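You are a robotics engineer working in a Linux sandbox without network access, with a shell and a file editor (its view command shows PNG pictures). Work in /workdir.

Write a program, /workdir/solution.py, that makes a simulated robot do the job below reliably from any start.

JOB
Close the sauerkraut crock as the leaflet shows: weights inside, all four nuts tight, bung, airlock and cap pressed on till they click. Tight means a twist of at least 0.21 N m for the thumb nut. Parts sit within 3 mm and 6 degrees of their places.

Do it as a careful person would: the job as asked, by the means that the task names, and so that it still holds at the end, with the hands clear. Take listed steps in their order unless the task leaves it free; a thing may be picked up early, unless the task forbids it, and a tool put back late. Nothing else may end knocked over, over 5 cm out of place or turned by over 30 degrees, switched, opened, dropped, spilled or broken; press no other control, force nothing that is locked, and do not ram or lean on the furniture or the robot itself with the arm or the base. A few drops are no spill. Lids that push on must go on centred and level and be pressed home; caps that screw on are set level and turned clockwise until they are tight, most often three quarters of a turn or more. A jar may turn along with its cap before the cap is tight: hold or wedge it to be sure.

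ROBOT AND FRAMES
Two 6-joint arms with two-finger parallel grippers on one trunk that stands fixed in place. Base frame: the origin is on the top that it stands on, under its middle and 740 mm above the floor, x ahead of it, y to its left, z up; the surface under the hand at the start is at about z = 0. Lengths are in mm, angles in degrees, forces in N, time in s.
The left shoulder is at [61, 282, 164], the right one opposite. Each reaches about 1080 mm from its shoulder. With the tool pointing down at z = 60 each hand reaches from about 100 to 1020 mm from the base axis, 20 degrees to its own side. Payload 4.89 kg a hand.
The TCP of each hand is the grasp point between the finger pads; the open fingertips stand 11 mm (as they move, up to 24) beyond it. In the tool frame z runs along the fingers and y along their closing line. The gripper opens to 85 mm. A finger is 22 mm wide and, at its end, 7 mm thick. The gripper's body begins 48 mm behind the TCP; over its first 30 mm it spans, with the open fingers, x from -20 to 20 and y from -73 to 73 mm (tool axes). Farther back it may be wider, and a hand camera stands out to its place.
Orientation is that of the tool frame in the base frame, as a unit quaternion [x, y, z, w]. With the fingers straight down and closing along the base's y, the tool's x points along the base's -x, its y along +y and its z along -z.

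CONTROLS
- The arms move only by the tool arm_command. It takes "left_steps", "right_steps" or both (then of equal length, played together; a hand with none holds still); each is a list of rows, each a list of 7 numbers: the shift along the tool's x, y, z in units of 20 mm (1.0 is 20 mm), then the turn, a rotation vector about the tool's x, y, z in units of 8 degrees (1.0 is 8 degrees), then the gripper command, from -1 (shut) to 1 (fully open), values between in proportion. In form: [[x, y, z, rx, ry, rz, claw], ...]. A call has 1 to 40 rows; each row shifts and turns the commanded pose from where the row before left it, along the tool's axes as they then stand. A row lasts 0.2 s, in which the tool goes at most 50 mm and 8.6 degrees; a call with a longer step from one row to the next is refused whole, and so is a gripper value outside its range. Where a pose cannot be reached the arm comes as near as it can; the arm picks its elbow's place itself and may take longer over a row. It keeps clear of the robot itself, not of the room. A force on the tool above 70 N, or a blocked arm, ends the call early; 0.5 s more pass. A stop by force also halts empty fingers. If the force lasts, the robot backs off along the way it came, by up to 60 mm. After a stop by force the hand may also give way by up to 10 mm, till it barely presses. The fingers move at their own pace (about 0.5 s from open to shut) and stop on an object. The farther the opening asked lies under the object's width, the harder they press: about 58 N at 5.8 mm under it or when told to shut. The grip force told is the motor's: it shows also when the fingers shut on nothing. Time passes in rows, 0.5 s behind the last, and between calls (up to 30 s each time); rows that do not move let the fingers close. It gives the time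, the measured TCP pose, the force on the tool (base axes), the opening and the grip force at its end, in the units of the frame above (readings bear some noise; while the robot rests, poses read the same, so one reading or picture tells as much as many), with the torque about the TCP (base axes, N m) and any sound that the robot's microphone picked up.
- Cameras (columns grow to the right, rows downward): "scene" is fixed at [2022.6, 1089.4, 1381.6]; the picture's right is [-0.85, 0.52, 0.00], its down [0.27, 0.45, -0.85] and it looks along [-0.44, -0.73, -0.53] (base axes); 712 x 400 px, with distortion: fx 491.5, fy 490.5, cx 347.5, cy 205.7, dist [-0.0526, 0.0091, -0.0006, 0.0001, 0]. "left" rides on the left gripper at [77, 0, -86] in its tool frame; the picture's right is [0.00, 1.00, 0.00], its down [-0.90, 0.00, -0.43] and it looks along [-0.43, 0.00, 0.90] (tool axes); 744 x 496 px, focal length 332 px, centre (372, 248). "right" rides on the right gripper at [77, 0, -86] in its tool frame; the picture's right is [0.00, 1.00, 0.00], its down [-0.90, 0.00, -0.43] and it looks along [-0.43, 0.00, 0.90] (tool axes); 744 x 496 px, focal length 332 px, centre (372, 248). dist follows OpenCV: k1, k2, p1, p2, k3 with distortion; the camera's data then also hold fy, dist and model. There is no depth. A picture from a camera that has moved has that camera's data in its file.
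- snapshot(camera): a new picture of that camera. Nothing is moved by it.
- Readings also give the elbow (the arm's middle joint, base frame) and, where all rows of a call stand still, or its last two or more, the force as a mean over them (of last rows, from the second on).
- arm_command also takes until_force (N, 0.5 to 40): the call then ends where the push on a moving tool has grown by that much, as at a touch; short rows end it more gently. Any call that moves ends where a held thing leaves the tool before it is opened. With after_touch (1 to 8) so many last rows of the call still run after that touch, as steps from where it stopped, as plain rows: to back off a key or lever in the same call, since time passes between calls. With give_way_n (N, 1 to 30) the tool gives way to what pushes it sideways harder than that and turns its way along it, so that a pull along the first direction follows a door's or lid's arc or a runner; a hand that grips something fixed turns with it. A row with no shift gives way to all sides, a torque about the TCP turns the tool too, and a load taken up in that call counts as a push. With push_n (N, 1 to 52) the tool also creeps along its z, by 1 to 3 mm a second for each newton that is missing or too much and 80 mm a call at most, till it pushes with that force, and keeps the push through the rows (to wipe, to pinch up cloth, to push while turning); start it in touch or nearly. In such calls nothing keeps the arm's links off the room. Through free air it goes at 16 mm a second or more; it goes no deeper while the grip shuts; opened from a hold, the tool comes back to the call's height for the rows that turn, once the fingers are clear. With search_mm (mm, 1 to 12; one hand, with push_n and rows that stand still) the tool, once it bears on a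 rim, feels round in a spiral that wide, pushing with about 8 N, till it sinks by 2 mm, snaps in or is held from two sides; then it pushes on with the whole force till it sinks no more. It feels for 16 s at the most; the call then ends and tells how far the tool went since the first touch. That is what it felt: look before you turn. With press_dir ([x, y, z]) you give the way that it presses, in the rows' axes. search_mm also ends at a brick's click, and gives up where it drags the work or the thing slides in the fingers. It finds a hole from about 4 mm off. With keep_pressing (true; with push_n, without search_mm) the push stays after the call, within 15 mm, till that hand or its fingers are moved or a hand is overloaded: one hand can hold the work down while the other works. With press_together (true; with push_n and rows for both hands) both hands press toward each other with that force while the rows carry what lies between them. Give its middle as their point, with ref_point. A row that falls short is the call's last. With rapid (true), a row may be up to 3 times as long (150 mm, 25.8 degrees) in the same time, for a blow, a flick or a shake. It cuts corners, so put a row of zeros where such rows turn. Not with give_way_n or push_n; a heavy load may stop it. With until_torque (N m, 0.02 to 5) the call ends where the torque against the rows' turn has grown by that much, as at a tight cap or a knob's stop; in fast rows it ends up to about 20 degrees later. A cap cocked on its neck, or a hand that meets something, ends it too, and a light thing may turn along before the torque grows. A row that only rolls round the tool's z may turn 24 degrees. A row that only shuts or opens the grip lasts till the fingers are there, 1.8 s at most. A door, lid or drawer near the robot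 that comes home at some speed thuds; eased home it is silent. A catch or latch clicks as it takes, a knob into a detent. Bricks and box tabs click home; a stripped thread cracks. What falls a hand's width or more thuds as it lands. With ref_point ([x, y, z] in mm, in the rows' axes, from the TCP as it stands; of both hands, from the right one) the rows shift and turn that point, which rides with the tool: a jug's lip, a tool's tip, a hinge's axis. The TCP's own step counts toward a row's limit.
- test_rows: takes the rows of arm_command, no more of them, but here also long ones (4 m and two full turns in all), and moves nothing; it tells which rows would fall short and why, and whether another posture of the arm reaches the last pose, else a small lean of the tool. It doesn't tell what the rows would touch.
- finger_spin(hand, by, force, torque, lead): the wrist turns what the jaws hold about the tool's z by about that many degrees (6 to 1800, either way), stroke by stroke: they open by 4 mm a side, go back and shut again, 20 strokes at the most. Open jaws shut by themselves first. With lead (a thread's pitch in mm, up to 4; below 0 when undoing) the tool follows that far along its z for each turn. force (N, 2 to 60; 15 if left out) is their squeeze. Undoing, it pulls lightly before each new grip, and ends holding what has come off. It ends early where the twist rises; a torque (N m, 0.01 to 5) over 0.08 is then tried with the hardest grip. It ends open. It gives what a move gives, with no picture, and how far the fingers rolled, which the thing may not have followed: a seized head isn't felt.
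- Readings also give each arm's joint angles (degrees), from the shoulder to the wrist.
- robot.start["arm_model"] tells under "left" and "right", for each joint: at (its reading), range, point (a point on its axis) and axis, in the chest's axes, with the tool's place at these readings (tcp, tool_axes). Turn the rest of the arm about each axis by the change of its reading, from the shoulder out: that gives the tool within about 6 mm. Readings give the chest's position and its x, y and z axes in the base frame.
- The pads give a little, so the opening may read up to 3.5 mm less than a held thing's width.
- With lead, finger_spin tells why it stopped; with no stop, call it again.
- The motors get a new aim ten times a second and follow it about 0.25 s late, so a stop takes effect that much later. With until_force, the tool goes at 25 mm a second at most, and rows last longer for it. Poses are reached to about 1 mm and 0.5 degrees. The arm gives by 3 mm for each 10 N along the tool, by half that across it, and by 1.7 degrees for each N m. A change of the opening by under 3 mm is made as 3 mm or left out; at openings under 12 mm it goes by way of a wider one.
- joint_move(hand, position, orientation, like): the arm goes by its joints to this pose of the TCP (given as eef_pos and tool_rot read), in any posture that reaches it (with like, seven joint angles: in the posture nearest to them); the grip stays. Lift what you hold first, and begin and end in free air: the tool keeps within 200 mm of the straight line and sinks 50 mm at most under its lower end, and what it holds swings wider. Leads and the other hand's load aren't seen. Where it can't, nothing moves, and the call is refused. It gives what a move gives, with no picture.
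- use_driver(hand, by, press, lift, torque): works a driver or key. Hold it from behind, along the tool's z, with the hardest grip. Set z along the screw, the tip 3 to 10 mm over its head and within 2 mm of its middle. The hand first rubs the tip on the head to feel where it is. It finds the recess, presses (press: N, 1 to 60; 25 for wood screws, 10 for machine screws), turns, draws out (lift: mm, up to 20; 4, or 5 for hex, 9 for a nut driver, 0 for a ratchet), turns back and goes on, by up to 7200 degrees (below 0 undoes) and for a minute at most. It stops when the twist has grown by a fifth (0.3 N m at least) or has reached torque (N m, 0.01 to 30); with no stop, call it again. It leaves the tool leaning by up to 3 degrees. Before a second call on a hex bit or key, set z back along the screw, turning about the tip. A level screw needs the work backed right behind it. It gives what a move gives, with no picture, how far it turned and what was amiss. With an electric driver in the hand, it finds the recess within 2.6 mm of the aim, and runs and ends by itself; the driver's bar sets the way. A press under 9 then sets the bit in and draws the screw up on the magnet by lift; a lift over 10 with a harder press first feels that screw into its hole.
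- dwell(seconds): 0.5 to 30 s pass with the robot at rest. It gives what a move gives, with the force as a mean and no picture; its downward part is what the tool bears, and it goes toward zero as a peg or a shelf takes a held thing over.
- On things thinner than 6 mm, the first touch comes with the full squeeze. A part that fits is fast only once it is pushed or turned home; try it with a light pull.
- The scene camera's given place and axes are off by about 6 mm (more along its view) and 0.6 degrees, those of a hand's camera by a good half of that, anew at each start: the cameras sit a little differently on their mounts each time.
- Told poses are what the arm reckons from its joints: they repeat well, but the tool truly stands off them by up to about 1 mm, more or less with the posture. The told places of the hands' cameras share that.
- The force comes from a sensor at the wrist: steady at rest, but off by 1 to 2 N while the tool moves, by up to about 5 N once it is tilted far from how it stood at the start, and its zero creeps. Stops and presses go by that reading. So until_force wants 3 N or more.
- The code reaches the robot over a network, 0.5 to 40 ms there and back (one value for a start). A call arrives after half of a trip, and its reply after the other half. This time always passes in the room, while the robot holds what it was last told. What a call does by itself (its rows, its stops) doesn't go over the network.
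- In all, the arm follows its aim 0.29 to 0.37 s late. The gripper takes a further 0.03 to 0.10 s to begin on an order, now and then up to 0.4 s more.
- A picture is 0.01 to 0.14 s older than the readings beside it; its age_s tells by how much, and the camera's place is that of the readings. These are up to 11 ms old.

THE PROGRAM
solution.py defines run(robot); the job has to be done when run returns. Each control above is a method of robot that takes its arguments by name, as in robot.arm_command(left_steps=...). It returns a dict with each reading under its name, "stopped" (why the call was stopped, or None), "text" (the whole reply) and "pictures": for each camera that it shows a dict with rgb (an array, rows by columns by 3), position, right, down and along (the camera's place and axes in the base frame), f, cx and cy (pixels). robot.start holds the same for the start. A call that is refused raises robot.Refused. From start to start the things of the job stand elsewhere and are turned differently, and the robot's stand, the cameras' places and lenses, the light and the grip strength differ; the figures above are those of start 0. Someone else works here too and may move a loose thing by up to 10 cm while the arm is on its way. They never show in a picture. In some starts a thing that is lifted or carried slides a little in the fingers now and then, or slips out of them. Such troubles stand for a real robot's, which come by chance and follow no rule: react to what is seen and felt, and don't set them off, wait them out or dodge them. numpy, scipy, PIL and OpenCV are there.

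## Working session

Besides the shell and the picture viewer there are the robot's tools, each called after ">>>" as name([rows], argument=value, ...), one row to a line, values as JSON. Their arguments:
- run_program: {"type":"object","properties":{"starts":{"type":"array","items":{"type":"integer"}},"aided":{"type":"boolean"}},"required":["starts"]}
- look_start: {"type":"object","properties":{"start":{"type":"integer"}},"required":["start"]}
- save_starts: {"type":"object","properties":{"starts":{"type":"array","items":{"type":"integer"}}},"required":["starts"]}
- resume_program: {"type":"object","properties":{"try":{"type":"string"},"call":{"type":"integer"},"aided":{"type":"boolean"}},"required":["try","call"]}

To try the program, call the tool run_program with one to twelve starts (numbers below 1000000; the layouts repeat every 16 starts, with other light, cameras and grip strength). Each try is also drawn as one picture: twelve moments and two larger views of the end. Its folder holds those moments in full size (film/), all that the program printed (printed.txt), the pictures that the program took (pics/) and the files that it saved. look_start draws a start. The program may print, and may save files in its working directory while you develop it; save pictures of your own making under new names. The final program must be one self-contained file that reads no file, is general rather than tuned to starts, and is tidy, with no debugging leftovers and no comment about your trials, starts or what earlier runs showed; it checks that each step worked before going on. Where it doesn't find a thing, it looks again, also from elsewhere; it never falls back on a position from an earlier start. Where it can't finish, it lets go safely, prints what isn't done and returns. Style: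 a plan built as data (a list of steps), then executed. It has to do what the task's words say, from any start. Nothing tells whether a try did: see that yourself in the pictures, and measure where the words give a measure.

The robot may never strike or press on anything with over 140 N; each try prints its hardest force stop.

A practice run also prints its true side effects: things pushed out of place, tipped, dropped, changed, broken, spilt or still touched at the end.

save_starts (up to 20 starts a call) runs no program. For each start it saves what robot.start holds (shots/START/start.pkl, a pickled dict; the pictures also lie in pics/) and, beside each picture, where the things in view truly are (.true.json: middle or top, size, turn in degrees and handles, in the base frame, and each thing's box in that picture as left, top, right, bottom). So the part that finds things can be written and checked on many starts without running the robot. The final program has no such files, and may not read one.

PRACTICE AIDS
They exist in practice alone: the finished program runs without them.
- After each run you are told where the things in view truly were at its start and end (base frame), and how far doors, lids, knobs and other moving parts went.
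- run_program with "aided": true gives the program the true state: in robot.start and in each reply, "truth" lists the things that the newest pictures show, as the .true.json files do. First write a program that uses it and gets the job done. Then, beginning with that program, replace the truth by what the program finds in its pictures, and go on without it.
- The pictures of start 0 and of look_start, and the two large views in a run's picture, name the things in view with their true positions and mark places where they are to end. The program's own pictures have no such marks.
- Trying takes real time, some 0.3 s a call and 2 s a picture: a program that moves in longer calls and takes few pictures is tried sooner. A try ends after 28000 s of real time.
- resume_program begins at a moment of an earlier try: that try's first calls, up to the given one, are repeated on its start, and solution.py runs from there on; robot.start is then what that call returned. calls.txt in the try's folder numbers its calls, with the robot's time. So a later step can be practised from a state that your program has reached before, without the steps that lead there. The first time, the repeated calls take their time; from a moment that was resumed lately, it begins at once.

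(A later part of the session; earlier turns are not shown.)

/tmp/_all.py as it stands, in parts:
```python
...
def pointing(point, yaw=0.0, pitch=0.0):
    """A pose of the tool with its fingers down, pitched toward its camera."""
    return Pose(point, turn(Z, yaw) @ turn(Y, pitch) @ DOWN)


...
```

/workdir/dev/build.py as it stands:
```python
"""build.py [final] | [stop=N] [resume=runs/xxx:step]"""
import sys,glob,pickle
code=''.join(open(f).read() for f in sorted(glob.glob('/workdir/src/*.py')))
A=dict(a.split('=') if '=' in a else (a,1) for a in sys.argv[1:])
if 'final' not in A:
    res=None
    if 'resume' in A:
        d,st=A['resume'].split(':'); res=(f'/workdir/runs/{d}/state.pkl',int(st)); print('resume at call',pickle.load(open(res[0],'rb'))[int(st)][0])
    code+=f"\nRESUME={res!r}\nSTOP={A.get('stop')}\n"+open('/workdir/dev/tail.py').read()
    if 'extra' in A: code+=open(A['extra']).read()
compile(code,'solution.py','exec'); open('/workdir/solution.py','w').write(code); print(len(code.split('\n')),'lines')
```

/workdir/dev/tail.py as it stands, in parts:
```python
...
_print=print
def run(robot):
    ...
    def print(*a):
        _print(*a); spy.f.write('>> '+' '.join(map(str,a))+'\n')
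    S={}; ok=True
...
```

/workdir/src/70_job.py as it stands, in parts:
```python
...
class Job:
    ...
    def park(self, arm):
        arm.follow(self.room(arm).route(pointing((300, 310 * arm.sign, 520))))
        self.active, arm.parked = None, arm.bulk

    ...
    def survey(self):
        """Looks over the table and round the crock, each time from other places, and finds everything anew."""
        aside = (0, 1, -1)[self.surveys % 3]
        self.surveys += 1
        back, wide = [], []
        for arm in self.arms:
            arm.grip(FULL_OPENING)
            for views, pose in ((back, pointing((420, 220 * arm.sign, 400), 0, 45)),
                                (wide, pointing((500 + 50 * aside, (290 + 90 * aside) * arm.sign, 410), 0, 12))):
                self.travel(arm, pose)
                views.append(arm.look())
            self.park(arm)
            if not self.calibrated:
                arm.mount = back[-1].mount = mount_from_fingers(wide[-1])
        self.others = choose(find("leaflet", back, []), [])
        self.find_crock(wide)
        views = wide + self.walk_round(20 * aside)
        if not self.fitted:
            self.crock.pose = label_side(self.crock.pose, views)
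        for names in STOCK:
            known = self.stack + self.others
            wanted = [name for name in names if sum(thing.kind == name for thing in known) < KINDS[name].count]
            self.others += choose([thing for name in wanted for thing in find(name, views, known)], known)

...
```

```bash
cd /workdir; export OMP_NUM_THREADS=1
sed -i 's/pointing((300, 310 \* arm.sign, 520))/pointing((290, 310 * arm.sign, 650))/' src/70_job.py
(python3 dev/t_plan.py 5 9 0 > /tmp/a.txt 2>&1 &  python3 dev/t_plan.py 6 11 12 > /tmp/b.txt 2>&1; wait); cat /tmp/a.txt /tmp/b.txt; python3 dev/build.py stop=6
```

```text
5 walk L0|wei r|wei l|gas r|lid r|nut r|nut l|nut r t15/15|nut r|bun r t23/45|cup l t47 z66/45 L-24|flo r t30/30|cap l t15/15 L-16 32s
9 walk L0|wei r|wei l|gas r|lid r|nut r|nut r t30/30|nut l t15/15|nut r t28/15|bun l|cup l t60 z68/30 L-49|flo l t15/15|cap r t45/45 L-14 64s
0 walk L0|wei r|wei l|gas r|lid r|nut r t15/15|nut l t30/30 L-13|nut l t15/15|nut r t15/15|bun l|cup l t45 z66/45 L-16|flo r t30/30|cap l t15/15 L-12 33s
6 walk L0|wei r|wei r|gas r|lid r|nut l|nut l|nut l|nut r t15/15|bun l|cup r t45 z54/45|flo l|cap l 33s
11 walk L0|wei r|wei l|gas r|lid r|nut r t15/15|nut l t30/30|nut l t30/30 L-9|nut l|bun l|cup l t33 z39/60 L-37|flo r t30/30|cap l t30/30 L-27 92s
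12 walk L0|wei r|wei r|gas r|lid r|nut r t30/30 L-6|nut r|nut l|nut r|bun l|cup l t47 z42/45 L-29|flo l t15/15|cap l t30/30 L-27 65s
1543 lines
```

>>> run_program(starts=[0,2,9,13], aided=true)

```text
start 0: the program ran to its end; ended at 155 s after 61 calls; force stops 0; side effects: none; picture: runs/017_start0/film.png
truly, at the start (base frame, mm): kraut crock middle [522.0, 48.0, 81.0], turned 89.0 degrees; stoneware weight middle [460.0, -96.0, 22.0], turned 26.0 degrees; stoneware weight middle [639.0, -316.0, 22.0], turned 90.0 degrees; crock gasket middle [482.0, -297.0, 16.0], turned 90.0 degrees; crock lid middle [618.0, -151.0, 19.0], turned 90.0 degrees; airlock float middle [446.0, 423.0, 20.0], turned -143.0 degrees; thumb nut middle [654.0, 282.0, 14.0], turned -9.0 degrees; thumb nut middle [401.0, 55.0, 10.0], turned 144.0 degrees; thumb nut middle [646.0, 4.0, 10.0], turned -59.0 degrees; thumb nut middle [546.0, 276.0, 14.0], turned -44.0 degrees; rubber bung middle [445.0, 202.0, 16.0], turned 22.0 degrees; airlock cup middle [531.0, 345.0, 21.0], turned -153.0 degrees; airlock cap middle [647.0, 381.0, 10.0], turned 90.0 degrees; lid tray middle [552.0, -225.0, 6.0], turned 90.0 degrees; airlock tray middle [557.0, 341.0, 13.0], turned 90.0 degrees; crock leaflet middle [201.0, 46.0, 133.0], turned 96.0 degrees
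truly, at the end (base frame, mm): kraut crock middle [522.0, 48.0, 81.0], turned 89.0 degrees; stoneware weight middle [459.0, -97.0, 22.0], turned 26.0 degrees; stoneware weight middle [639.0, -316.0, 22.0], turned 90.0 degrees; crock gasket middle [482.0, -297.0, 16.0], turned 90.0 degrees; crock lid middle [618.0, -151.0, 19.0], turned 90.0 degrees; airlock float middle [446.0, 423.0, 20.0], turned -143.0 degrees; thumb nut middle [654.0, 282.0, 14.0], turned -9.0 degrees; thumb nut middle [401.0, 55.0, 10.0], turned 144.0 degrees; thumb nut middle [646.0, 4.0, 10.0], turned -59.0 degrees; thumb nut middle [546.0, 276.0, 14.0], turned -44.0 degrees; rubber bung middle [445.0, 202.0, 16.0], turned 22.0 degrees; airlock cup middle [531.0, 345.0, 21.0], turned -153.0 degrees; airlock cap middle [647.0, 381.0, 10.0], turned 90.0 degrees; lid tray middle [552.0, -225.0, 6.0], turned 90.0 degrees; yellow t-shirt middle [390.0, -552.0, 22.0], its own corners (two of the hem, then the upper outer ends) [[366.0, -502.0, 3.0], [396.0, -556.0, 2.0], [328.0, -584.0, 1.0], [505.0, -508.0, 2.0]], the middle of its top edge [425.0, -597.0, 2.0], 22% lying open
find the crock and its parts
put weight 1 in the crock
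  setback: the weight slipped out of the fingers
Traceback (most recent call last):
  File "solution.py", line 1532, in run
    ok=carry_out(job,*step)
  File "solution.py", line 1454, in carry_out
    action(job, *arguments)
    ~~~~~~^^^^^^^^^^^^^^^^^
  File "solution.py", line 1372, in put
    arm = self.fetch(place)
  File "solution.py", line 1257, in fetch
    self.recognise(part, self.approach(grasp.arm, grasp.hover))
                         ~~~~~~~~~~~~~^^^^^^^^^^^^^^^^^^^^^^^^
  File "solution.py", line 1119, in approach
    self.travel(arm, pose)
    ~~~~~~~~~~~^^^^^^^^^^^
  File "solution.py", line 1111, in travel
    arm.follow(room.route(room.raised(goal)))
    ~~~~~~~~~~^^^^^^^^^^^^^^^^^^^^^^^^^^^^^^^
  File "solution.py", line 847, in follow
    if self.play(poses) or np.linalg.norm(self.pose.p - poses[-1].p) > 8:
       ~~~~~~~~~^^^^^^^
  File "solution.py", line 841, in play
    stopped = self.take_in(self.robot.arm_command(**{self.side + "_steps": rows}, **options), batch[-1])
                           ~~~~~~~~~~~~~~~~~~~~~~^^^^^^^^^^^^^^^^^^^^^^^^^^^^^^^^^^^^^^^^^^^
  File "solution.py", line 1492, in call
    s.note(r); s.f.flush()
    ~~~~~~^^^
  File "solution.py", line 1483, in note
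    L.append(key); s.f.write(f"      T {t['name']} {t['centre']} yaw {t['yaw']} tilt {t.get('tilt')} z {t.get('foot_top_z')}\n")
                                                                      ~^^^^^^^
KeyError: 'yaw'

FAILED sim 155 real 212 calls 61

start 2: the program ran to its end; ended at 69 s after 26 calls; force stops 0; side effects: none; picture: runs/017_start2/film.png
truly, at the start (base frame, mm): kraut crock middle [510.0, 16.0, 81.0], turned 9.0 degrees; stoneware weight middle [450.0, -192.0, 22.0], turned 166.0 degrees; stoneware weight middle [657.0, -347.0, 22.0], turned 94.0 degrees; crock gasket middle [498.0, -341.0, 16.0], turned 94.0 degrees; crock lid middle [622.0, -184.0, 19.0], turned 94.0 degrees; airlock float middle [567.0, 252.0, 20.0], turned 121.0 degrees; thumb nut middle [649.0, 89.0, 10.0], turned 102.0 degrees; thumb nut middle [638.0, 218.0, 14.0], turned -174.0 degrees; thumb nut middle [555.0, 169.0, 14.0], turned -163.0 degrees; thumb nut middle [630.0, 399.0, 14.0], turned 3.0 degrees; rubber bung middle [353.0, 200.0, 12.0], turned -51.0 degrees; airlock cup middle [466.0, 376.0, 21.0], turned -37.0 degrees; airlock cap middle [665.0, 343.0, 10.0], turned 88.0 degrees; airlock tray middle [574.0, 306.0, 13.0], turned 88.0 degrees; crock leaflet middle [208.0, -69.0, 133.0], turned 99.0 degrees; lid tray middle [563.0, -264.0, 6.0], turned 94.0 degrees
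truly, at the end (base frame, mm): kraut crock middle [510.0, 16.0, 81.0], turned 9.0 degrees; stoneware weight middle [450.0, -192.0, 22.0], turned 166.0 degrees; stoneware weight middle [657.0, -347.0, 22.0], turned 94.0 degrees; crock gasket middle [498.0, -341.0, 16.0], turned 94.0 degrees; crock lid middle [622.0, -184.0, 19.0], turned 94.0 degrees; airlock float middle [567.0, 252.0, 20.0], turned 121.0 degrees; thumb nut middle [649.0, 89.0, 10.0], turned 102.0 degrees; thumb nut middle [638.0, 218.0, 14.0], turned -174.0 degrees; thumb nut middle [555.0, 169.0, 14.0], turned -163.0 degrees; thumb nut middle [630.0, 399.0, 14.0], turned 3.0 degrees; rubber bung middle [353.0, 200.0, 12.0], turned -51.0 degrees; airlock cup middle [466.0, 376.0, 21.0], turned -37.0 degrees; airlock cap middle [665.0, 343.0, 10.0], turned 88.0 degrees; lid tray middle [563.0, -264.0, 6.0], turned 94.0 degrees; yellow t-shirt middle [390.0, -602.0, 22.0], its own corners (two of the hem, then the upper outer ends) [[367.0, -551.0, 3.0], [396.0, -606.0, 2.0], [328.0, -634.0, 1.0], [505.0, -558.0, 2.0]], the middle of its top edge [425.0, -647.0, 2.0], 22% lying open
find the crock and its parts
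put weight 1 in the crock
Traceback (most recent call last):
  File "solution.py", line 1532, in run
    ok=carry_out(job,*step)
  File "solution.py", line 1454, in carry_out
    action(job, *arguments)
    ~~~~~~^^^^^^^^^^^^^^^^^
  File "solution.py", line 1372, in put
    arm = self.fetch(place)
  File "solution.py", line 1257, in fetch
    self.recognise(part, self.approach(grasp.arm, grasp.hover))
                         ~~~~~~~~~~~~~^^^^^^^^^^^^^^^^^^^^^^^^
  File "solution.py", line 1119, in approach
    self.travel(arm, pose)
    ~~~~~~~~~~~^^^^^^^^^^^
  File "solution.py", line 1111, in travel
    arm.follow(room.route(room.raised(goal)))
    ~~~~~~~~~~^^^^^^^^^^^^^^^^^^^^^^^^^^^^^^^
  File "solution.py", line 847, in follow
    if self.play(poses) or np.linalg.norm(self.pose.p - poses[-1].p) > 8:
       ~~~~~~~~~^^^^^^^
  File "solution.py", line 841, in play
    stopped = self.take_in(self.robot.arm_command(**{self.side + "_steps": rows}, **options), batch[-1])
                           ~~~~~~~~~~~~~~~~~~~~~~^^^^^^^^^^^^^^^^^^^^^^^^^^^^^^^^^^^^^^^^^^^
  File "solution.py", line 1492, in call
    s.note(r); s.f.flush()
    ~~~~~~^^^
  File "solution.py", line 1483, in note
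    L.append(key); s.f.write(f"      T {t['name']} {t['centre']} yaw {t['yaw']} tilt {t.get('tilt')} z {t.get('foot_top_z')}\n")
                                                                      ~^^^^^^^
KeyError: 'yaw'

FAILED sim 69 real 111 calls 26

start 9: the program ran to its end; ended at 75 s after 27 calls; force stops 0; side effects: none; picture: runs/017_start9/film.png
truly, at the start (base frame, mm): kraut crock middle [422.0, 87.0, 81.0], turned 94.0 degrees; stoneware weight middle [453.0, -144.0, 22.0], turned 95.0 degrees; stoneware weight middle [657.0, -314.0, 22.0], turned 95.0 degrees; crock gasket middle [499.0, -308.0, 16.0], turned 95.0 degrees; crock lid middle [622.0, -151.0, 19.0], turned 95.0 degrees; airlock float middle [430.0, 345.0, 20.0], turned -171.0 degrees; thumb nut middle [474.0, 204.0, 14.0], turned -96.0 degrees; thumb nut middle [588.0, 172.0, 13.0], turned -152.0 degrees; thumb nut middle [528.0, 221.0, 14.0], turned -36.0 degrees; thumb nut middle [459.0, 446.0, 14.0], turned -106.0 degrees; rubber bung middle [378.0, 305.0, 12.0], turned 67.0 degrees; airlock cup middle [536.0, 466.0, 21.0], turned -88.0 degrees; airlock cap middle [640.0, 395.0, 10.0], turned 90.0 degrees; crock leaflet middle [201.0, 101.0, 133.0], turned 96.0 degrees; lid tray middle [563.0, -231.0, 6.0], turned 95.0 degrees; airlock tray middle [550.0, 355.0, 13.0], turned 90.0 degrees
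truly, at the end (base frame, mm): kraut crock middle [422.0, 87.0, 81.0], turned 94.0 degrees; stoneware weight middle [453.0, -144.0, 22.0], turned 95.0 degrees; stoneware weight middle [657.0, -314.0, 22.0], turned 95.0 degrees; crock gasket middle [499.0, -308.0, 16.0], turned 95.0 degrees; crock lid middle [622.0, -151.0, 19.0], turned 95.0 degrees; airlock float middle [430.0, 345.0, 20.0], turned -171.0 degrees; thumb nut middle [474.0, 204.0, 14.0], turned -96.0 degrees; thumb nut middle [588.0, 172.0, 13.0], turned -152.0 degrees; thumb nut middle [528.0, 221.0, 14.0], turned -36.0 degrees; thumb nut middle [459.0, 446.0, 14.0], turned -106.0 degrees; rubber bung middle [378.0, 305.0, 12.0], turned 67.0 degrees; airlock cup middle [536.0, 466.0, 21.0], turned -88.0 degrees; airlock cap middle [640.0, 395.0, 10.0], turned 90.0 degrees; lid tray middle [563.0, -231.0, 6.0], turned 95.0 degrees; crock leaflet middle [201.0, 101.0, 133.0], turned 96.0 degrees; yellow t-shirt middle [390.0, -552.0, 22.0], its own corners (two of the hem, then the upper outer ends) [[367.0, -501.0, 3.0], [396.0, -556.0, 2.0], [328.0, -584.0, 1.0], [505.0, -508.0, 2.0]], the middle of its top edge [425.0, -597.0, 2.0], 22% lying open
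find the crock and its parts
put weight 1 in the crock
Traceback (most recent call last):
  File "solution.py", line 1532, in run
    ok=carry_out(job,*step)
  File "solution.py", line 1454, in carry_out
    action(job, *arguments)
    ~~~~~~^^^^^^^^^^^^^^^^^
  File "solution.py", line 1372, in put
    arm = self.fetch(place)
  File "solution.py", line 1257, in fetch
    self.recognise(part, self.approach(grasp.arm, grasp.hover))
                         ~~~~~~~~~~~~~^^^^^^^^^^^^^^^^^^^^^^^^
  File "solution.py", line 1119, in approach
    self.travel(arm, pose)
    ~~~~~~~~~~~^^^^^^^^^^^
  File "solution.py", line 1111, in travel
    arm.follow(room.route(room.raised(goal)))
    ~~~~~~~~~~^^^^^^^^^^^^^^^^^^^^^^^^^^^^^^^
  File "solution.py", line 847, in follow
    if self.play(poses) or np.linalg.norm(self.pose.p - poses[-1].p) > 8:
       ~~~~~~~~~^^^^^^^
  File "solution.py", line 841, in play
    stopped = self.take_in(self.robot.arm_command(**{self.side + "_steps": rows}, **options), batch[-1])
                           ~~~~~~~~~~~~~~~~~~~~~~^^^^^^^^^^^^^^^^^^^^^^^^^^^^^^^^^^^^^^^^^^^
  File "solution.py", line 1492, in call
    s.note(r); s.f.flush()
    ~~~~~~^^^
  File "solution.py", line 1483, in note
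    L.append(key); s.f.write(f"      T {t['name']} {t['centre']} yaw {t['yaw']} tilt {t.get('tilt')} z {t.get('foot_top_z')}\n")
                                                                      ~^^^^^^^
KeyError: 'yaw'

FAILED sim 75 real 116 calls 27

start 13: the program ran to its end; ended at 70 s after 26 calls; force stops 0; side effects: none; picture: runs/017_start13/film.png
truly, at the start (base frame, mm): kraut crock middle [496.0, 33.0, 81.0], turned 93.0 degrees; stoneware weight middle [457.0, -192.0, 22.0], turned 140.0 degrees; stoneware weight middle [631.0, -385.0, 22.0], turned 83.0 degrees; crock gasket middle [477.0, -348.0, 16.0], turned 83.0 degrees; crock lid middle [629.0, -219.0, 19.0], turned 83.0 degrees; airlock float middle [587.0, 386.0, 20.0], turned 92.0 degrees; thumb nut middle [655.0, 79.0, 10.0], turned 160.0 degrees; thumb nut middle [607.0, 182.0, 14.0], turned 145.0 degrees; thumb nut middle [641.0, -53.0, 10.0], turned 169.0 degrees; thumb nut middle [392.0, 339.0, 14.0], turned 101.0 degrees; rubber bung middle [387.0, 245.0, 16.0], turned 23.0 degrees; airlock cup middle [534.0, 361.0, 21.0], turned -24.0 degrees; airlock cap middle [632.0, 347.0, 10.0], turned 76.0 degrees; lid tray middle [556.0, -285.0, 6.0], turned 83.0 degrees; airlock tray middle [536.0, 329.0, 13.0], turned 76.0 degrees; crock leaflet middle [203.0, 7.0, 133.0], turned 85.0 degrees
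truly, at the end (base frame, mm): kraut crock middle [496.0, 33.0, 81.0], turned 93.0 degrees; stoneware weight middle [457.0, -192.0, 22.0], turned 140.0 degrees; stoneware weight middle [631.0, -385.0, 22.0], turned 83.0 degrees; crock gasket middle [477.0, -348.0, 16.0], turned 83.0 degrees; crock lid middle [629.0, -219.0, 19.0], turned 83.0 degrees; airlock float middle [587.0, 386.0, 20.0], turned 92.0 degrees; thumb nut middle [655.0, 79.0, 10.0], turned 160.0 degrees; thumb nut middle [607.0, 182.0, 14.0], turned 145.0 degrees; thumb nut middle [641.0, -53.0, 10.0], turned 169.0 degrees; thumb nut middle [392.0, 339.0, 14.0], turned 101.0 degrees; rubber bung middle [387.0, 245.0, 16.0], turned 23.0 degrees; airlock cup middle [534.0, 361.0, 21.0], turned -24.0 degrees; airlock cap middle [632.0, 347.0, 10.0], turned 76.0 degrees; lid tray middle [556.0, -285.0, 6.0], turned 83.0 degrees; yellow t-shirt middle [390.0, -602.0, 22.0], its own corners (two of the hem, then the upper outer ends) [[366.0, -552.0, 3.0], [396.0, -606.0, 2.0], [328.0, -634.0, 1.0], [505.0, -558.0, 2.0]], the middle of its top edge [425.0, -647.0, 2.0], 22% lying open
find the crock and its parts
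put weight 1 in the crock
Traceback (most recent call last):
  File "solution.py", line 1532, in run
    ok=carry_out(job,*step)
  File "solution.py", line 1454, in carry_out
    action(job, *arguments)
    ~~~~~~^^^^^^^^^^^^^^^^^
  File "solution.py", line 1372, in put
    arm = self.fetch(place)
  File "solution.py", line 1257, in fetch
    self.recognise(part, self.approach(grasp.arm, grasp.hover))
                         ~~~~~~~~~~~~~^^^^^^^^^^^^^^^^^^^^^^^^
  File "solution.py", line 1119, in approach
    self.travel(arm, pose)
    ~~~~~~~~~~~^^^^^^^^^^^
  File "solution.py", line 1111, in travel
    arm.follow(room.route(room.raised(goal)))
    ~~~~~~~~~~^^^^^^^^^^^^^^^^^^^^^^^^^^^^^^^
  File "solution.py", line 847, in follow
    if self.play(poses) or np.linalg.norm(self.pose.p - poses[-1].p) > 8:
       ~~~~~~~~~^^^^^^^
  File "solution.py", line 841, in play
    stopped = self.take_in(self.robot.arm_command(**{self.side + "_steps": rows}, **options), batch[-1])
                           ~~~~~~~~~~~~~~~~~~~~~~^^^^^^^^^^^^^^^^^^^^^^^^^^^^^^^^^^^^^^^^^^^
  File "solution.py", line 1492, in call
    s.note(r); s.f.flush()
    ~~~~~~^^^
  File "solution.py", line 1483, in note
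    L.append(key); s.f.write(f"      T {t['name']} {t['centre']} yaw {t['yaw']} tilt {t.get('tilt')} z {t.get('foot_top_z')}\n")
                                                                      ~^^^^^^^
KeyError: 'yaw'

FAILED sim 70 real 112 calls 26
```

```bash
cd /workdir; sed -i "s/{t\['yaw'\]}/{t.get('yaw')}/" dev/tail.py; cut -c1-260 runs/017_start0/trace.txt | sed -n '16,130p'
```

```text
      T crock leaflet [201.0, 46.0, 133.0] yaw 96.0 tilt 0 z [0.0, 265.0]
==== step 0 at call 0
>> find the crock and its parts
1 t=0.9 arm_co {'left_steps': 1} p=[376.4, 289.2, 359.8] w=85.2 g=0.1 F=[0.0, 0.0, 0.1] 
2 t=3.1 arm_co {'left_steps': 8} p=[420.1, 220.3, 400.1] w=85.2 g=0.0 F=[-0.8, 0.6, -0.3] 
3 snap left
4 t=5.2 arm_co {'left_steps': 7} p=[501.1, 290.4, 411.1] w=85.2 g=0.1 F=[-0.6, -0.4, -0.4] 
5 snap left
6 t=7.8 arm_co {'left_steps': 10} p=[290.7, 308.6, 649.8] w=85.2 g=0.0 F=[-0.3, 0.4, -0.3] 
7 t=8.9 arm_co {'right_steps': 1} p=[556.5, -68.4, 311.3] w=85.2 g=0.1 F=[0.0, 0.3, 0.3] 
8 t=11.1 arm_co {'right_steps': 8} p=[420.5, -219.9, 400.8] w=85.2 g=0.1 F=[0.0, 0.1, 1.4] 
9 snap right
10 t=13.2 arm_co {'right_steps': 7} p=[499.1, -290.3, 409.9] w=85.2 g=0.0 F=[0.1, -0.1, 0.7] 
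11 snap right
12 t=15.9 arm_co {'right_steps': 10} p=[289.5, -310.0, 650.0] w=85.2 g=0.1 F=[0.0, 0.2, 0.2] 
13 t=22.5 arm_co {'left_steps': 14} p=[410.3, 64.8, 265.5] w=85.2 g=0.1 F=[0.1, 0.8, 0.2] 
14 snap left
15 t=25.6 arm_co {'left_steps': 12} p=[504.9, 94.7, 242.9] w=85.2 g=0.1 F=[-0.1, 0.1, 0.4] 
16 snap left
17 t=28.7 arm_co {'left_steps': 12} p=[604.3, 128.1, 266.5] w=85.2 g=0.1 F=[0.1, 0.3, -0.4] 
18 snap left
19 t=34.7 arm_co {'left_steps': 21} p=[290.0, 306.8, 651.2] w=85.2 g=0.0 F=[0.1, 0.2, -0.2] 
20 t=38.5 arm_co {'right_steps': 16} p=[406.2, 28.0, 267.7] w=85.2 g=0.1 F=[0.3, 0.5, 0.0] 
21 snap right
22 t=41.6 arm_co {'right_steps': 12} p=[504.2, -0.5, 245.2] w=85.2 g=0.1 F=[-0.5, -0.2, -0.1] 
23 snap right
24 t=44.7 arm_co {'right_steps': 12} p=[602.4, -35.2, 268.0] w=85.2 g=0.0 F=[-0.3, 0.4, 0.0] 
25 snap right
[array([ 2. , -3.6,  9.3,  0.2,  0.3,  0.1]), array([ 0.2, -0.2, -2.6, -0.2,  0.4, -0.1])]
   S crock [521.8  48.7  80. ] yaw 88 tilt 0 0.55
   S leaflet [201.9  45.1  -0. ] yaw 6 tilt 0 0.69
   S tray [557.2 343.3   6. ] yaw 90 tilt 0 0.50
   S tray [ 550.7 -226.7    6. ] yaw 90 tilt 0 0.47
   S gasket [ 482.2 -297.6   13.8] yaw -9 tilt 0 0.81
   S lid [ 617.2 -149.8   19. ] yaw 90 tilt 0 0.73
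   S weight [459.8 -95.6  21.5] yaw 26 tilt 0 0.63
   S stand [475.8 341.1  15. ] yaw -4 tilt 0 0.59
   S weight [ 638.9 -316.4   21.5] yaw 90 tilt 0 0.55
   S nut [654.  280.9  13.7] yaw 51 tilt 0 0.74
   S cap [647.4 380.5   9.7] yaw -0 tilt 0 0.74
   S nut [645.5   4.5   9.8] yaw 0 tilt 0 0.74
   S float [446.1 425.3  19.5] yaw 0 tilt 0 0.73
   S nut [545.8 276.9  13.8] yaw 16 tilt 0 0.68
   S nut [400.7  55.1   9.8] yaw 23 tilt 0 0.65
   S bung [445.1 202.3  15.5] yaw -0 tilt 0 0.65
   S cup [530.9 345.6  21. ] yaw 19 tilt 90 0.45
==== step 1 at call 25
>> put weight 1 in the crock
26 t=69.7 arm_co {'right_steps': 18} p=[461.2, -99.6, 195.9] w=85.2 g=0.0 F=[0.2, -0.1, 0.2] 
27 snap right
28 t=73.6 arm_co {'right_steps': 16, 'until_force': 8} p=[461.1, -99.2, 119.1] w=85.2 g=0.0 F=[-0.3, 0.1, 0.6] 
29 snap right
30 t=75.2 arm_co {'right_steps': 1} p=[462.1, -99.9, 119.2] w=85.2 g=0.0 F=[0.1, 0.1, 0.4] 
31 t=76.4 arm_co {'right_steps': 1} p=[462.0, -99.9, 119.5] w=24.0 g=0.1 F=[0.3, 0.7, 0.4] 
32 t=80.6 arm_co {'right_steps': 18, 'until_force': 5} p=[462.6, -99.4, 49.1] w=24.0 g=0.1 F=[0.2, 0.7, 0.1] 
33 t=81.6 arm_co {'right_steps': 1} p=[462.6, -99.4, 49.1] w=13.9 g=57.5 F=[0.7, 0.9, 0.4] 
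34 t=83.0 arm_co {'right_steps': 8} p=[462.4, -99.6, 91.1] w=0.0 g=46.3 F=[0.2, 0.2, -0.1] stopped in row 5 (right hand): the held thing left the tool; the commanded pose is now the measured one
>>   setback: the weight slipped out of the fingers
35 t=87.5 arm_co {'right_steps': 19} p=[288.3, -310.0, 649.8] w=0.0 g=46.5 F=[0.5, -0.1, -0.3] 
36 t=88.3 arm_co {'left_steps': 1} p=[290.1, 306.7, 651.1] w=85.2 g=0.1 F=[0.1, 0.3, -0.1] 
37 t=90.9 arm_co {'left_steps': 10} p=[419.6, 219.1, 399.4] w=85.2 g=0.0 F=[-0.9, 0.5, -0.2] 
38 snap left
39 t=93.2 arm_co {'left_steps': 8} p=[551.3, 381.3, 411.1] w=85.2 g=0.0 F=[-0.2, 0.1, 0.4] 
40 snap left
41 t=96.4 arm_co {'left_steps': 12} p=[289.3, 310.6, 649.5] w=85.2 g=0.1 F=[0.5, 0.6, -0.2] 
42 t=97.8 arm_co {'right_steps': 1} p=[288.8, -310.3, 649.6] w=84.7 g=0.1 F=[0.6, -0.2, -0.4] 
43 t=100.4 arm_co {'right_steps': 10} p=[419.8, -220.1, 399.3] w=84.7 g=0.0 F=[-0.9, -0.1, 2.0] 
44 snap right
45 t=102.7 arm_co {'right_steps': 8} p=[549.9, -380.3, 410.5] w=84.7 g=0.0 F=[-0.4, 0.5, -0.1] 
46 snap right
47 t=105.8 arm_co {'right_steps': 12} p=[288.9, -312.0, 649.0] w=84.7 g=0.0 F=[0.4, 0.2, 0.4] 
48 t=112.2 arm_co {'left_steps': 15} p=[408.0, 27.9, 266.0] w=85.2 g=0.1 F=[0.0, 0.6, 0.5] 
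      T crock leaflet [213.0, 52.0, 133.0] yaw 93.0 tilt 0 z [0.0, 265.0]
49 snap left
50 t=115.3 arm_co {'left_steps': 12} p=[489.0, 88.9, 242.5] w=85.2 g=0.1 F=[0.1, 0.0, -0.1] 
51 snap left
52 t=118.6 arm_co {'left_steps': 13} p=[570.7, 154.0, 266.5] w=85.2 g=0.0 F=[0.0, 0.6, -0.5] 
53 snap left
54 t=124.0 arm_co {'left_steps': 19} p=[288.7, 307.8, 650.4] w=85.2 g=0.1 F=[-0.1, -0.2, 0.1] 
55 t=127.6 arm_co {'right_steps': 15} p=[420.6, -9.4, 267.9] w=84.7 g=0.1 F=[-0.3, 0.3, 0.0] 
56 snap right
57 t=130.7 arm_co {'right_steps': 12} p=[520.7, -4.3, 245.0] w=84.7 g=0.1 F=[-0.3, 0.0, 0.3] 
58 snap right
59 t=134.0 arm_co {'right_steps': 13} p=[626.3, -1.7, 267.3] w=84.7 g=0.0 F=[-0.5, 0.4, 0.2] 
60 snap right
61 t=155.0 arm_co {'right_steps': 13} p=[643.4, -314.0, 194.3] w=84.7 g=0.0 F=[0.5, 0.2, 0.2] 
>> Traceback (most recent call last):
  File "solution.py", line 1532, in run
    ok=carry_out(job,*step)
  File "solution.py", line 1454, in carry_out
    action(job, *arguments)
    ~~~~~~^^^^^^^^^^^^^^^^^
  File "solution.py", line 1372, in put
    arm = self.fetch(place)
  File "solution.py", line 1257, in fetch
    self.recognise(part, self.approach(grasp.arm, grasp.hover))
                         ~~~~~~~~~~~~~^^^^^^^^^^^^^^^^^^^^^^^^
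  File "solution.py", line 1119, in approach
    self.travel(arm, pose)
    ~~~~~~~~~~~^^^^^^^^^^^
  File "solution.py", line 1111, in travel
    arm.follow(room.route(room.raised(goal)))
    ~~~~~~~~~~^^^^^^^^^^^^^^^^^^^^^^^^^^^^^^^
  File "solution.py", line 847, in follow
    if self.play(poses) or np.linalg.norm(self.pose.p - poses[-1].p) > 8:
       ~~~~~~~~~^^^^^^^
  File "solution.py", line 841, in play
    stopped = self.take_in(self.robot.arm_command(**{self.side + "_steps": rows}, **options), batch[-1])
                           ~~~~~~~~~~~~~~~~~~~~~~^^^^^^^^^^^^^^^^^^^^^^^^^^^^^^^^^^^^^^^^^^^
  File "solution.py", line 1492, in call
    s.note(r); s.f.flush()
    ~~~~~~^^^
  File "solution.py", line 1483, in note
    L.append(key); s.f.write(f"      T {t['name']} {t['centre']} yaw {t['yaw']} tilt {t.get('tilt')} z {t.get('foot_top_z')}\n")
                                                                      ~^^^^^^^
```

```bash
cd /workdir; for s in 2 9 13; do grep -A18 "^\[array" runs/017_start$s/trace.txt | grep "^\[\|   S"; done
```

```text
[array([ 0.3, -0.9,  9.9,  0.2, -0.2,  0.3]), array([ 0.3,  3. ,  3.2,  0.1, -0.3,  0. ])]
   S crock [510.  16.  80.] yaw 9 tilt 0 0.57
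   S leaflet [208.9 -69.2   0. ] yaw 9 tilt 0 0.72
   S tray [573.4 305.2   6. ] yaw 88 tilt 0 0.51
   S tray [ 561.  -262.4    6. ] yaw 94 tilt 0 0.49
   S gasket [ 496.9 -340.6   15.5] yaw 1 tilt 0 0.68
   S stand [492.9 307.9  15. ] yaw 2 tilt 0 0.66
   S lid [ 619.6 -183.1   19. ] yaw 4 tilt 0 0.62
   S weight [ 655.2 -346.2   21.5] yaw 96 tilt 0 0.55
   S weight [ 448.8 -191.7   21.5] yaw 166 tilt 0 0.52
   S float [566.2 251.6  19.5] yaw 8 tilt 0 0.80
   S nut [552.8 168.4  13.7] yaw 17 tilt 0 0.74
   S nut [637.5 218.6  11.2] yaw 5 tilt 1 0.70
   S nut [629.4 399.2  11.4] yaw -0 tilt 3 0.67
   S cap [663.8 342.4   9.7] yaw 1 tilt 0 0.67
   S nut [649.   88.7   9.7] yaw -18 tilt 0 0.63
   S bung [352.5 200.5  11.5] yaw 1 tilt 0 0.58
   S cup [464.6 375.1  21. ] yaw 139 tilt 90 0.50
[array([-0.5, -2.7,  5.1,  0.4,  0.2,  0.2]), array([ 5.4, -3.6, -1.2,  0.2, -0.3, -0.1])]
   S crock [423.2  87.1  80. ] yaw 94 tilt 0 0.59
   S leaflet [204.1 100.   -0. ] yaw 6 tilt 0 0.61
   S tray [550.6 356.3   6. ] yaw 90 tilt 0 0.53
   S tray [ 564.5 -230.     6. ] yaw 94 tilt 0 0.49
   S stand [471.2 355.3  15. ] yaw -1 tilt 0 0.68
   S weight [ 452.2 -144.    21.5] yaw 95 tilt 0 0.60
   S gasket [ 498.2 -306.7   15.5] yaw 1 tilt 0 0.60
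   S weight [ 657.5 -314.    21.5] yaw 96 tilt 0 0.54
   S lid [ 620.7 -150.1   19. ] yaw 4 tilt 0 0.51
   S cap [641.3 394.6   9.8] yaw 1 tilt 0 0.74
   S float [431.  345.3  19.5] yaw 1 tilt 0 0.71
   S bung [377.5 305.4  11.5] yaw 1 tilt 0 0.67
   S nut [527.2 221.4  13.7] yaw 23 tilt 0 0.66
   S nut [460.5 445.   13.7] yaw 14 tilt 0 0.65
   S nut [473.  204.6  13.7] yaw 24 tilt 0 0.65
   S cup [537.1 464.9  21. ] yaw 134 tilt 90 0.58
   S nut [587.6 172.7  12.2] yaw -81 tilt 43 0.51
[array([-0.7, -1.1, -6.8,  0.2, -0.3,  0.3]), array([ 3. ,  3.5,  1.8,  0. , -0.3,  0.1])]
   S crock [496.9  33.1  80. ] yaw 93 tilt 0 0.56
   S leaflet [205.9   6.9  -0. ] yaw -5 tilt 0 0.73
   S tray [535.2 330.2   6. ] yaw 77 tilt 0 0.54
   S tray [ 556.5 -284.9    6. ] yaw 82 tilt 0 0.50
   S gasket [ 478.1 -346.8   15.5] yaw -1 tilt 0 0.88
   S stand [458.1 348.6  15. ] yaw -0 tilt 0 0.76
   S lid [ 629.9 -218.    19. ] yaw 83 tilt 0 0.73
   S weight [ 631.9 -384.6   21.5] yaw 83 tilt 0 0.63
   S weight [ 456.9 -192.7   21.5] yaw 139 tilt 0 0.58
   S cap [633.8 348.9   7.3] yaw 5 tilt 1 0.89
   S float [588.4 388.9  17.3] yaw 15 tilt 1 0.79
   S nut [641.2 -53.5   9.7] yaw 47 tilt 0 0.75
   S nut [655.   79.2   9.7] yaw 40 tilt 0 0.75
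   S bung [386.5 244.7  15.5] yaw 2 tilt 0 0.73
   S nut [607.4 182.3  13.7] yaw 24 tilt 0 0.71
   S nut [391.4 338.9  13.8] yaw 43 tilt 0 0.65
   S cup [533.5 362.   21. ] yaw -22 tilt 90 0.59
```

```bash
cd /workdir; python3 - <<'E'
p='/workdir/src/70_job.py'; s=open(p).read()
s=s.replace("(wide, pointing((500 + 50 * aside, (290 + 90 * aside) * arm.sign, 410), 0, 12))):","(wide, pointing((500 + 50 * aside, (290 - 70 * abs(aside)) * arm.sign, 410), 25 * aside, 12))):")
open(p,'w').write(s)
p='/workdir/dev/tail.py'; s=open(p).read()
s=s.replace("        _print(*a); spy.f.write(","        if any(k in str(a[0]) for k in ('setback','Trace','OK','FAILED')): _print(f'[{spy.n}]',str(a[0])[-500:],*a[1:])\n        spy.f.write(")
open(p,'w').write(s)
E
python3 dev/build.py
```

```text
1544 lines
```

>>> run_program(starts=[0,2,9,13], aided=true)

```text
start 0: the program ran to its end; ended at 1685 s after 546 calls; force stops 1, the hardest at 71 N; side effects: none; picture: runs/018_start0/film.png
truly, at the start (base frame, mm): kraut crock middle [522.0, 48.0, 81.0], turned 89.0 degrees; stoneware weight middle [460.0, -96.0, 22.0], turned 26.0 degrees; stoneware weight middle [639.0, -316.0, 22.0], turned 90.0 degrees; crock gasket middle [482.0, -297.0, 16.0], turned 90.0 degrees; crock lid middle [618.0, -151.0, 19.0], turned 90.0 degrees; airlock float middle [446.0, 423.0, 20.0], turned -143.0 degrees; thumb nut middle [654.0, 282.0, 14.0], turned -9.0 degrees; thumb nut middle [401.0, 55.0, 10.0], turned 144.0 degrees; thumb nut middle [646.0, 4.0, 10.0], turned -59.0 degrees; thumb nut middle [546.0, 276.0, 14.0], turned -44.0 degrees; rubber bung middle [445.0, 202.0, 16.0], turned 22.0 degrees; airlock cup middle [531.0, 345.0, 21.0], turned -153.0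 degrees; airlock cap middle [647.0, 381.0, 10.0], turned 90.0 degrees; lid tray middle [552.0, -225.0, 6.0], turned 90.0 degrees; airlock tray middle [557.0, 341.0, 13.0], turned 90.0 degrees; crock leaflet middle [201.0, 46.0, 133.0], turned 96.0 degrees
truly, at the end (base frame, mm): kraut crock middle [524.0, 47.0, 81.0], turned 88.0 degrees; crock gasket middle [524.0, 47.0, 133.0], turned 129.0 degrees; crock lid middle [524.0, 47.0, 152.0], turned 88.0 degrees; airlock float middle [446.0, 423.0, 20.0], turned -143.0 degrees; thumb nut middle [467.0, 109.0, 159.0], turned -135.0 degrees; thumb nut middle [586.0, 105.0, 159.0], turned 133.0 degrees; thumb nut middle [581.0, -14.0, 159.0], turned -158.0 degrees; thumb nut middle [463.0, -10.0, 159.0], turned -165.0 degrees; rubber bung middle [524.0, 47.0, 166.0], turned 65.0 degrees; airlock cup middle [529.0, 347.0, 21.0], turned 115.0 degrees; airlock cap middle [648.0, 381.0, 10.0], turned 90.0 degrees
[371]   setback: the bung does not go to its place
[434]   setback: the left arm was held up
[471]   setback: the right arm was held up
[508]   setback: the right arm was held up
[545]   setback: the bung did not click
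[546] FAILED sim 1685 real 2720 calls 546

start 2: the program ran to its end; ended at 719 s after 299 calls; force stops 0; side effects: none; picture: runs/018_start2/film.png
truly, at the start (base frame, mm): kraut crock middle [510.0, 16.0, 81.0], turned 9.0 degrees; stoneware weight middle [450.0, -192.0, 22.0], turned 166.0 degrees; stoneware weight middle [657.0, -347.0, 22.0], turned 94.0 degrees; crock gasket middle [498.0, -341.0, 16.0], turned 94.0 degrees; crock lid middle [622.0, -184.0, 19.0], turned 94.0 degrees; airlock float middle [567.0, 252.0, 20.0], turned 121.0 degrees; thumb nut middle [649.0, 89.0, 10.0], turned 102.0 degrees; thumb nut middle [638.0, 218.0, 14.0], turned -174.0 degrees; thumb nut middle [555.0, 169.0, 14.0], turned -163.0 degrees; thumb nut middle [630.0, 399.0, 14.0], turned 3.0 degrees; rubber bung middle [353.0, 200.0, 12.0], turned -51.0 degrees; airlock cup middle [466.0, 376.0, 21.0], turned -37.0 degrees; airlock cap middle [665.0, 343.0, 10.0], turned 88.0 degrees; airlock tray middle [574.0, 306.0, 13.0], turned 88.0 degrees; crock leaflet middle [208.0, -69.0, 133.0], turned 99.0 degrees; lid tray middle [563.0, -264.0, 6.0], turned 94.0 degrees
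truly, at the end (base frame, mm): kraut crock middle [510.0, 16.0, 81.0], turned 9.0 degrees; stoneware weight middle [515.0, -11.0, 106.0], turned -169.0 degrees; crock gasket middle [510.0, 16.0, 134.0], turned 131.0 degrees; crock lid middle [511.0, 16.0, 152.0], turned 99.0 degrees; airlock float middle [567.0, 252.0, 20.0], turned 121.0 degrees; thumb nut middle [649.0, 89.0, 10.0], turned 102.0 degrees; thumb nut middle [560.0, 84.0, 164.0], turned 60.0 degrees; thumb nut middle [518.0, 230.0, 14.0], turned -160.0 degrees; thumb nut middle [630.0, 399.0, 14.0], turned 3.0 degrees; rubber bung middle [353.0, 200.0, 12.0], turned -51.0 degrees; airlock cup middle [468.0, 378.0, 21.0], turned 51.0 degrees; airlock cap middle [665.0, 343.0, 10.0], turned 88.0 degrees
[123]   setback: the fingers missed the nut
[172]   setback: the nut does not sit at its place
[215]   setback: the nut does not go to its place
[250]   setback: the nut is not where it was
[293]   setback: the nut does not go to its place
[299] FAILED sim 718 real 941 calls 299

start 9: the program ran to its end; ended at 424 s after 174 calls; force stops 0; side effects: none; picture: runs/018_start9/film.png
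truly, at the start (base frame, mm): kraut crock middle [422.0, 87.0, 81.0], turned 94.0 degrees; stoneware weight middle [453.0, -144.0, 22.0], turned 95.0 degrees; stoneware weight middle [657.0, -314.0, 22.0], turned 95.0 degrees; crock gasket middle [499.0, -308.0, 16.0], turned 95.0 degrees; crock lid middle [622.0, -151.0, 19.0], turned 95.0 degrees; airlock float middle [430.0, 345.0, 20.0], turned -171.0 degrees; thumb nut middle [474.0, 204.0, 14.0], turned -96.0 degrees; thumb nut middle [588.0, 172.0, 13.0], turned -152.0 degrees; thumb nut middle [528.0, 221.0, 14.0], turned -36.0 degrees; thumb nut middle [459.0, 446.0, 14.0], turned -106.0 degrees; rubber bung middle [378.0, 305.0, 12.0], turned 67.0 degrees; airlock cup middle [536.0, 466.0, 21.0], turned -88.0 degrees; airlock cap middle [640.0, 395.0, 10.0], turned 90.0 degrees; crock leaflet middle [201.0, 101.0, 133.0], turned 96.0 degrees; lid tray middle [563.0, -231.0, 6.0], turned 95.0 degrees; airlock tray middle [550.0, 355.0, 13.0], turned 90.0 degrees
truly, at the end (base frame, mm): kraut crock middle [422.0, 87.0, 81.0], turned 94.0 degrees; stoneware weight middle [394.0, 86.0, 106.0], turned 93.0 degrees; stoneware weight middle [449.0, 89.0, 106.0], turned -86.0 degrees; crock gasket middle [421.0, 86.0, 134.0], turned 139.0 degrees; crock lid middle [622.0, -151.0, 19.0], turned 95.0 degrees; airlock float middle [430.0, 345.0, 20.0], turned -171.0 degrees; thumb nut middle [474.0, 204.0, 14.0], turned -96.0 degrees; thumb nut middle [588.0, 172.0, 13.0], turned -152.0 degrees; thumb nut middle [528.0, 221.0, 14.0], turned -36.0 degrees; thumb nut middle [459.0, 446.0, 14.0], turned -106.0 degrees; rubber bung middle [378.0, 305.0, 12.0], turned 67.0 degrees; airlock cup middle [536.0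, 466.0, 21.0], turned -88.0 degrees; airlock cap middle [640.0, 395.0, 10.0], turned 90.0 degrees
[86]   setback: the gasket slipped out of the fingers
[87]   setback: the right arm was held up
[113]   setback: no gasket is to be seen
[143]   setback: the gasket is not where it was
[173]   setback: the gasket is not where it was
[174] FAILED sim 424 real 526 calls 174

start 13: the program ran to its end; ended at 870 s after 345 calls; force stops 1, the hardest at 312 N; side effects: crock nut on the floor; picture: runs/018_start13/film.png
truly, at the start (base frame, mm): kraut crock middle [496.0, 33.0, 81.0], turned 93.0 degrees; stoneware weight middle [457.0, -192.0, 22.0], turned 140.0 degrees; stoneware weight middle [631.0, -385.0, 22.0], turned 83.0 degrees; crock gasket middle [477.0, -348.0, 16.0], turned 83.0 degrees; crock lid middle [629.0, -219.0, 19.0], turned 83.0 degrees; airlock float middle [587.0, 386.0, 20.0], turned 92.0 degrees; thumb nut middle [655.0, 79.0, 10.0], turned 160.0 degrees; thumb nut middle [607.0, 182.0, 14.0], turned 145.0 degrees; thumb nut middle [641.0, -53.0, 10.0], turned 169.0 degrees; thumb nut middle [392.0, 339.0, 14.0], turned 101.0 degrees; rubber bung middle [387.0, 245.0, 16.0], turned 23.0 degrees; airlock cup middle [534.0, 361.0, 21.0], turned -24.0 degrees; airlock cap middle [632.0, 347.0, 10.0], turned 76.0 degrees; lid tray middle [556.0, -285.0, 6.0], turned 83.0 degrees; airlock tray middle [536.0, 329.0, 13.0], turned 76.0 degrees; crock leaflet middle [203.0, 7.0, 133.0], turned 85.0 degrees
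truly, at the end (base frame, mm): kraut crock middle [475.0, 19.0, 81.0], turned 112.0 degrees; crock gasket middle [476.0, 18.0, 134.0], turned 159.0 degrees; crock lid middle [476.0, 18.0, 152.0], turned 112.0 degrees; airlock float middle [587.0, 386.0, 20.0], turned 92.0 degrees; thumb nut middle [607.0, 182.0, 14.0], turned 145.0 degrees; thumb nut middle [398.0, 51.0, 160.0], turned -7.0 degrees; thumb nut middle [392.0, 339.0, 14.0], turned 101.0 degrees; rubber bung middle [387.0, 245.0, 16.0], turned 23.0 degrees; airlock cup middle [533.0, 358.0, 21.0], turned -109.0 degrees; airlock cap middle [632.0, 347.0, 10.0], turned 76.0 degrees
[100]   setback: the fingers missed the lid
[208]   setback: the lid is not where it was
[242]   setback: the nut did not turn well (the jaws are shut, and hold nothing)
[276]   setback: the nut did not turn well (the jaws are shut, and hold nothing)
[310]   setback: the nut did not turn well (the jaws are shut, and hold nothing)
[344]   setback: the nut did not turn well (the jaws are shut, and hold nothing)
[345] FAILED sim 870 real 1117 calls 345
```

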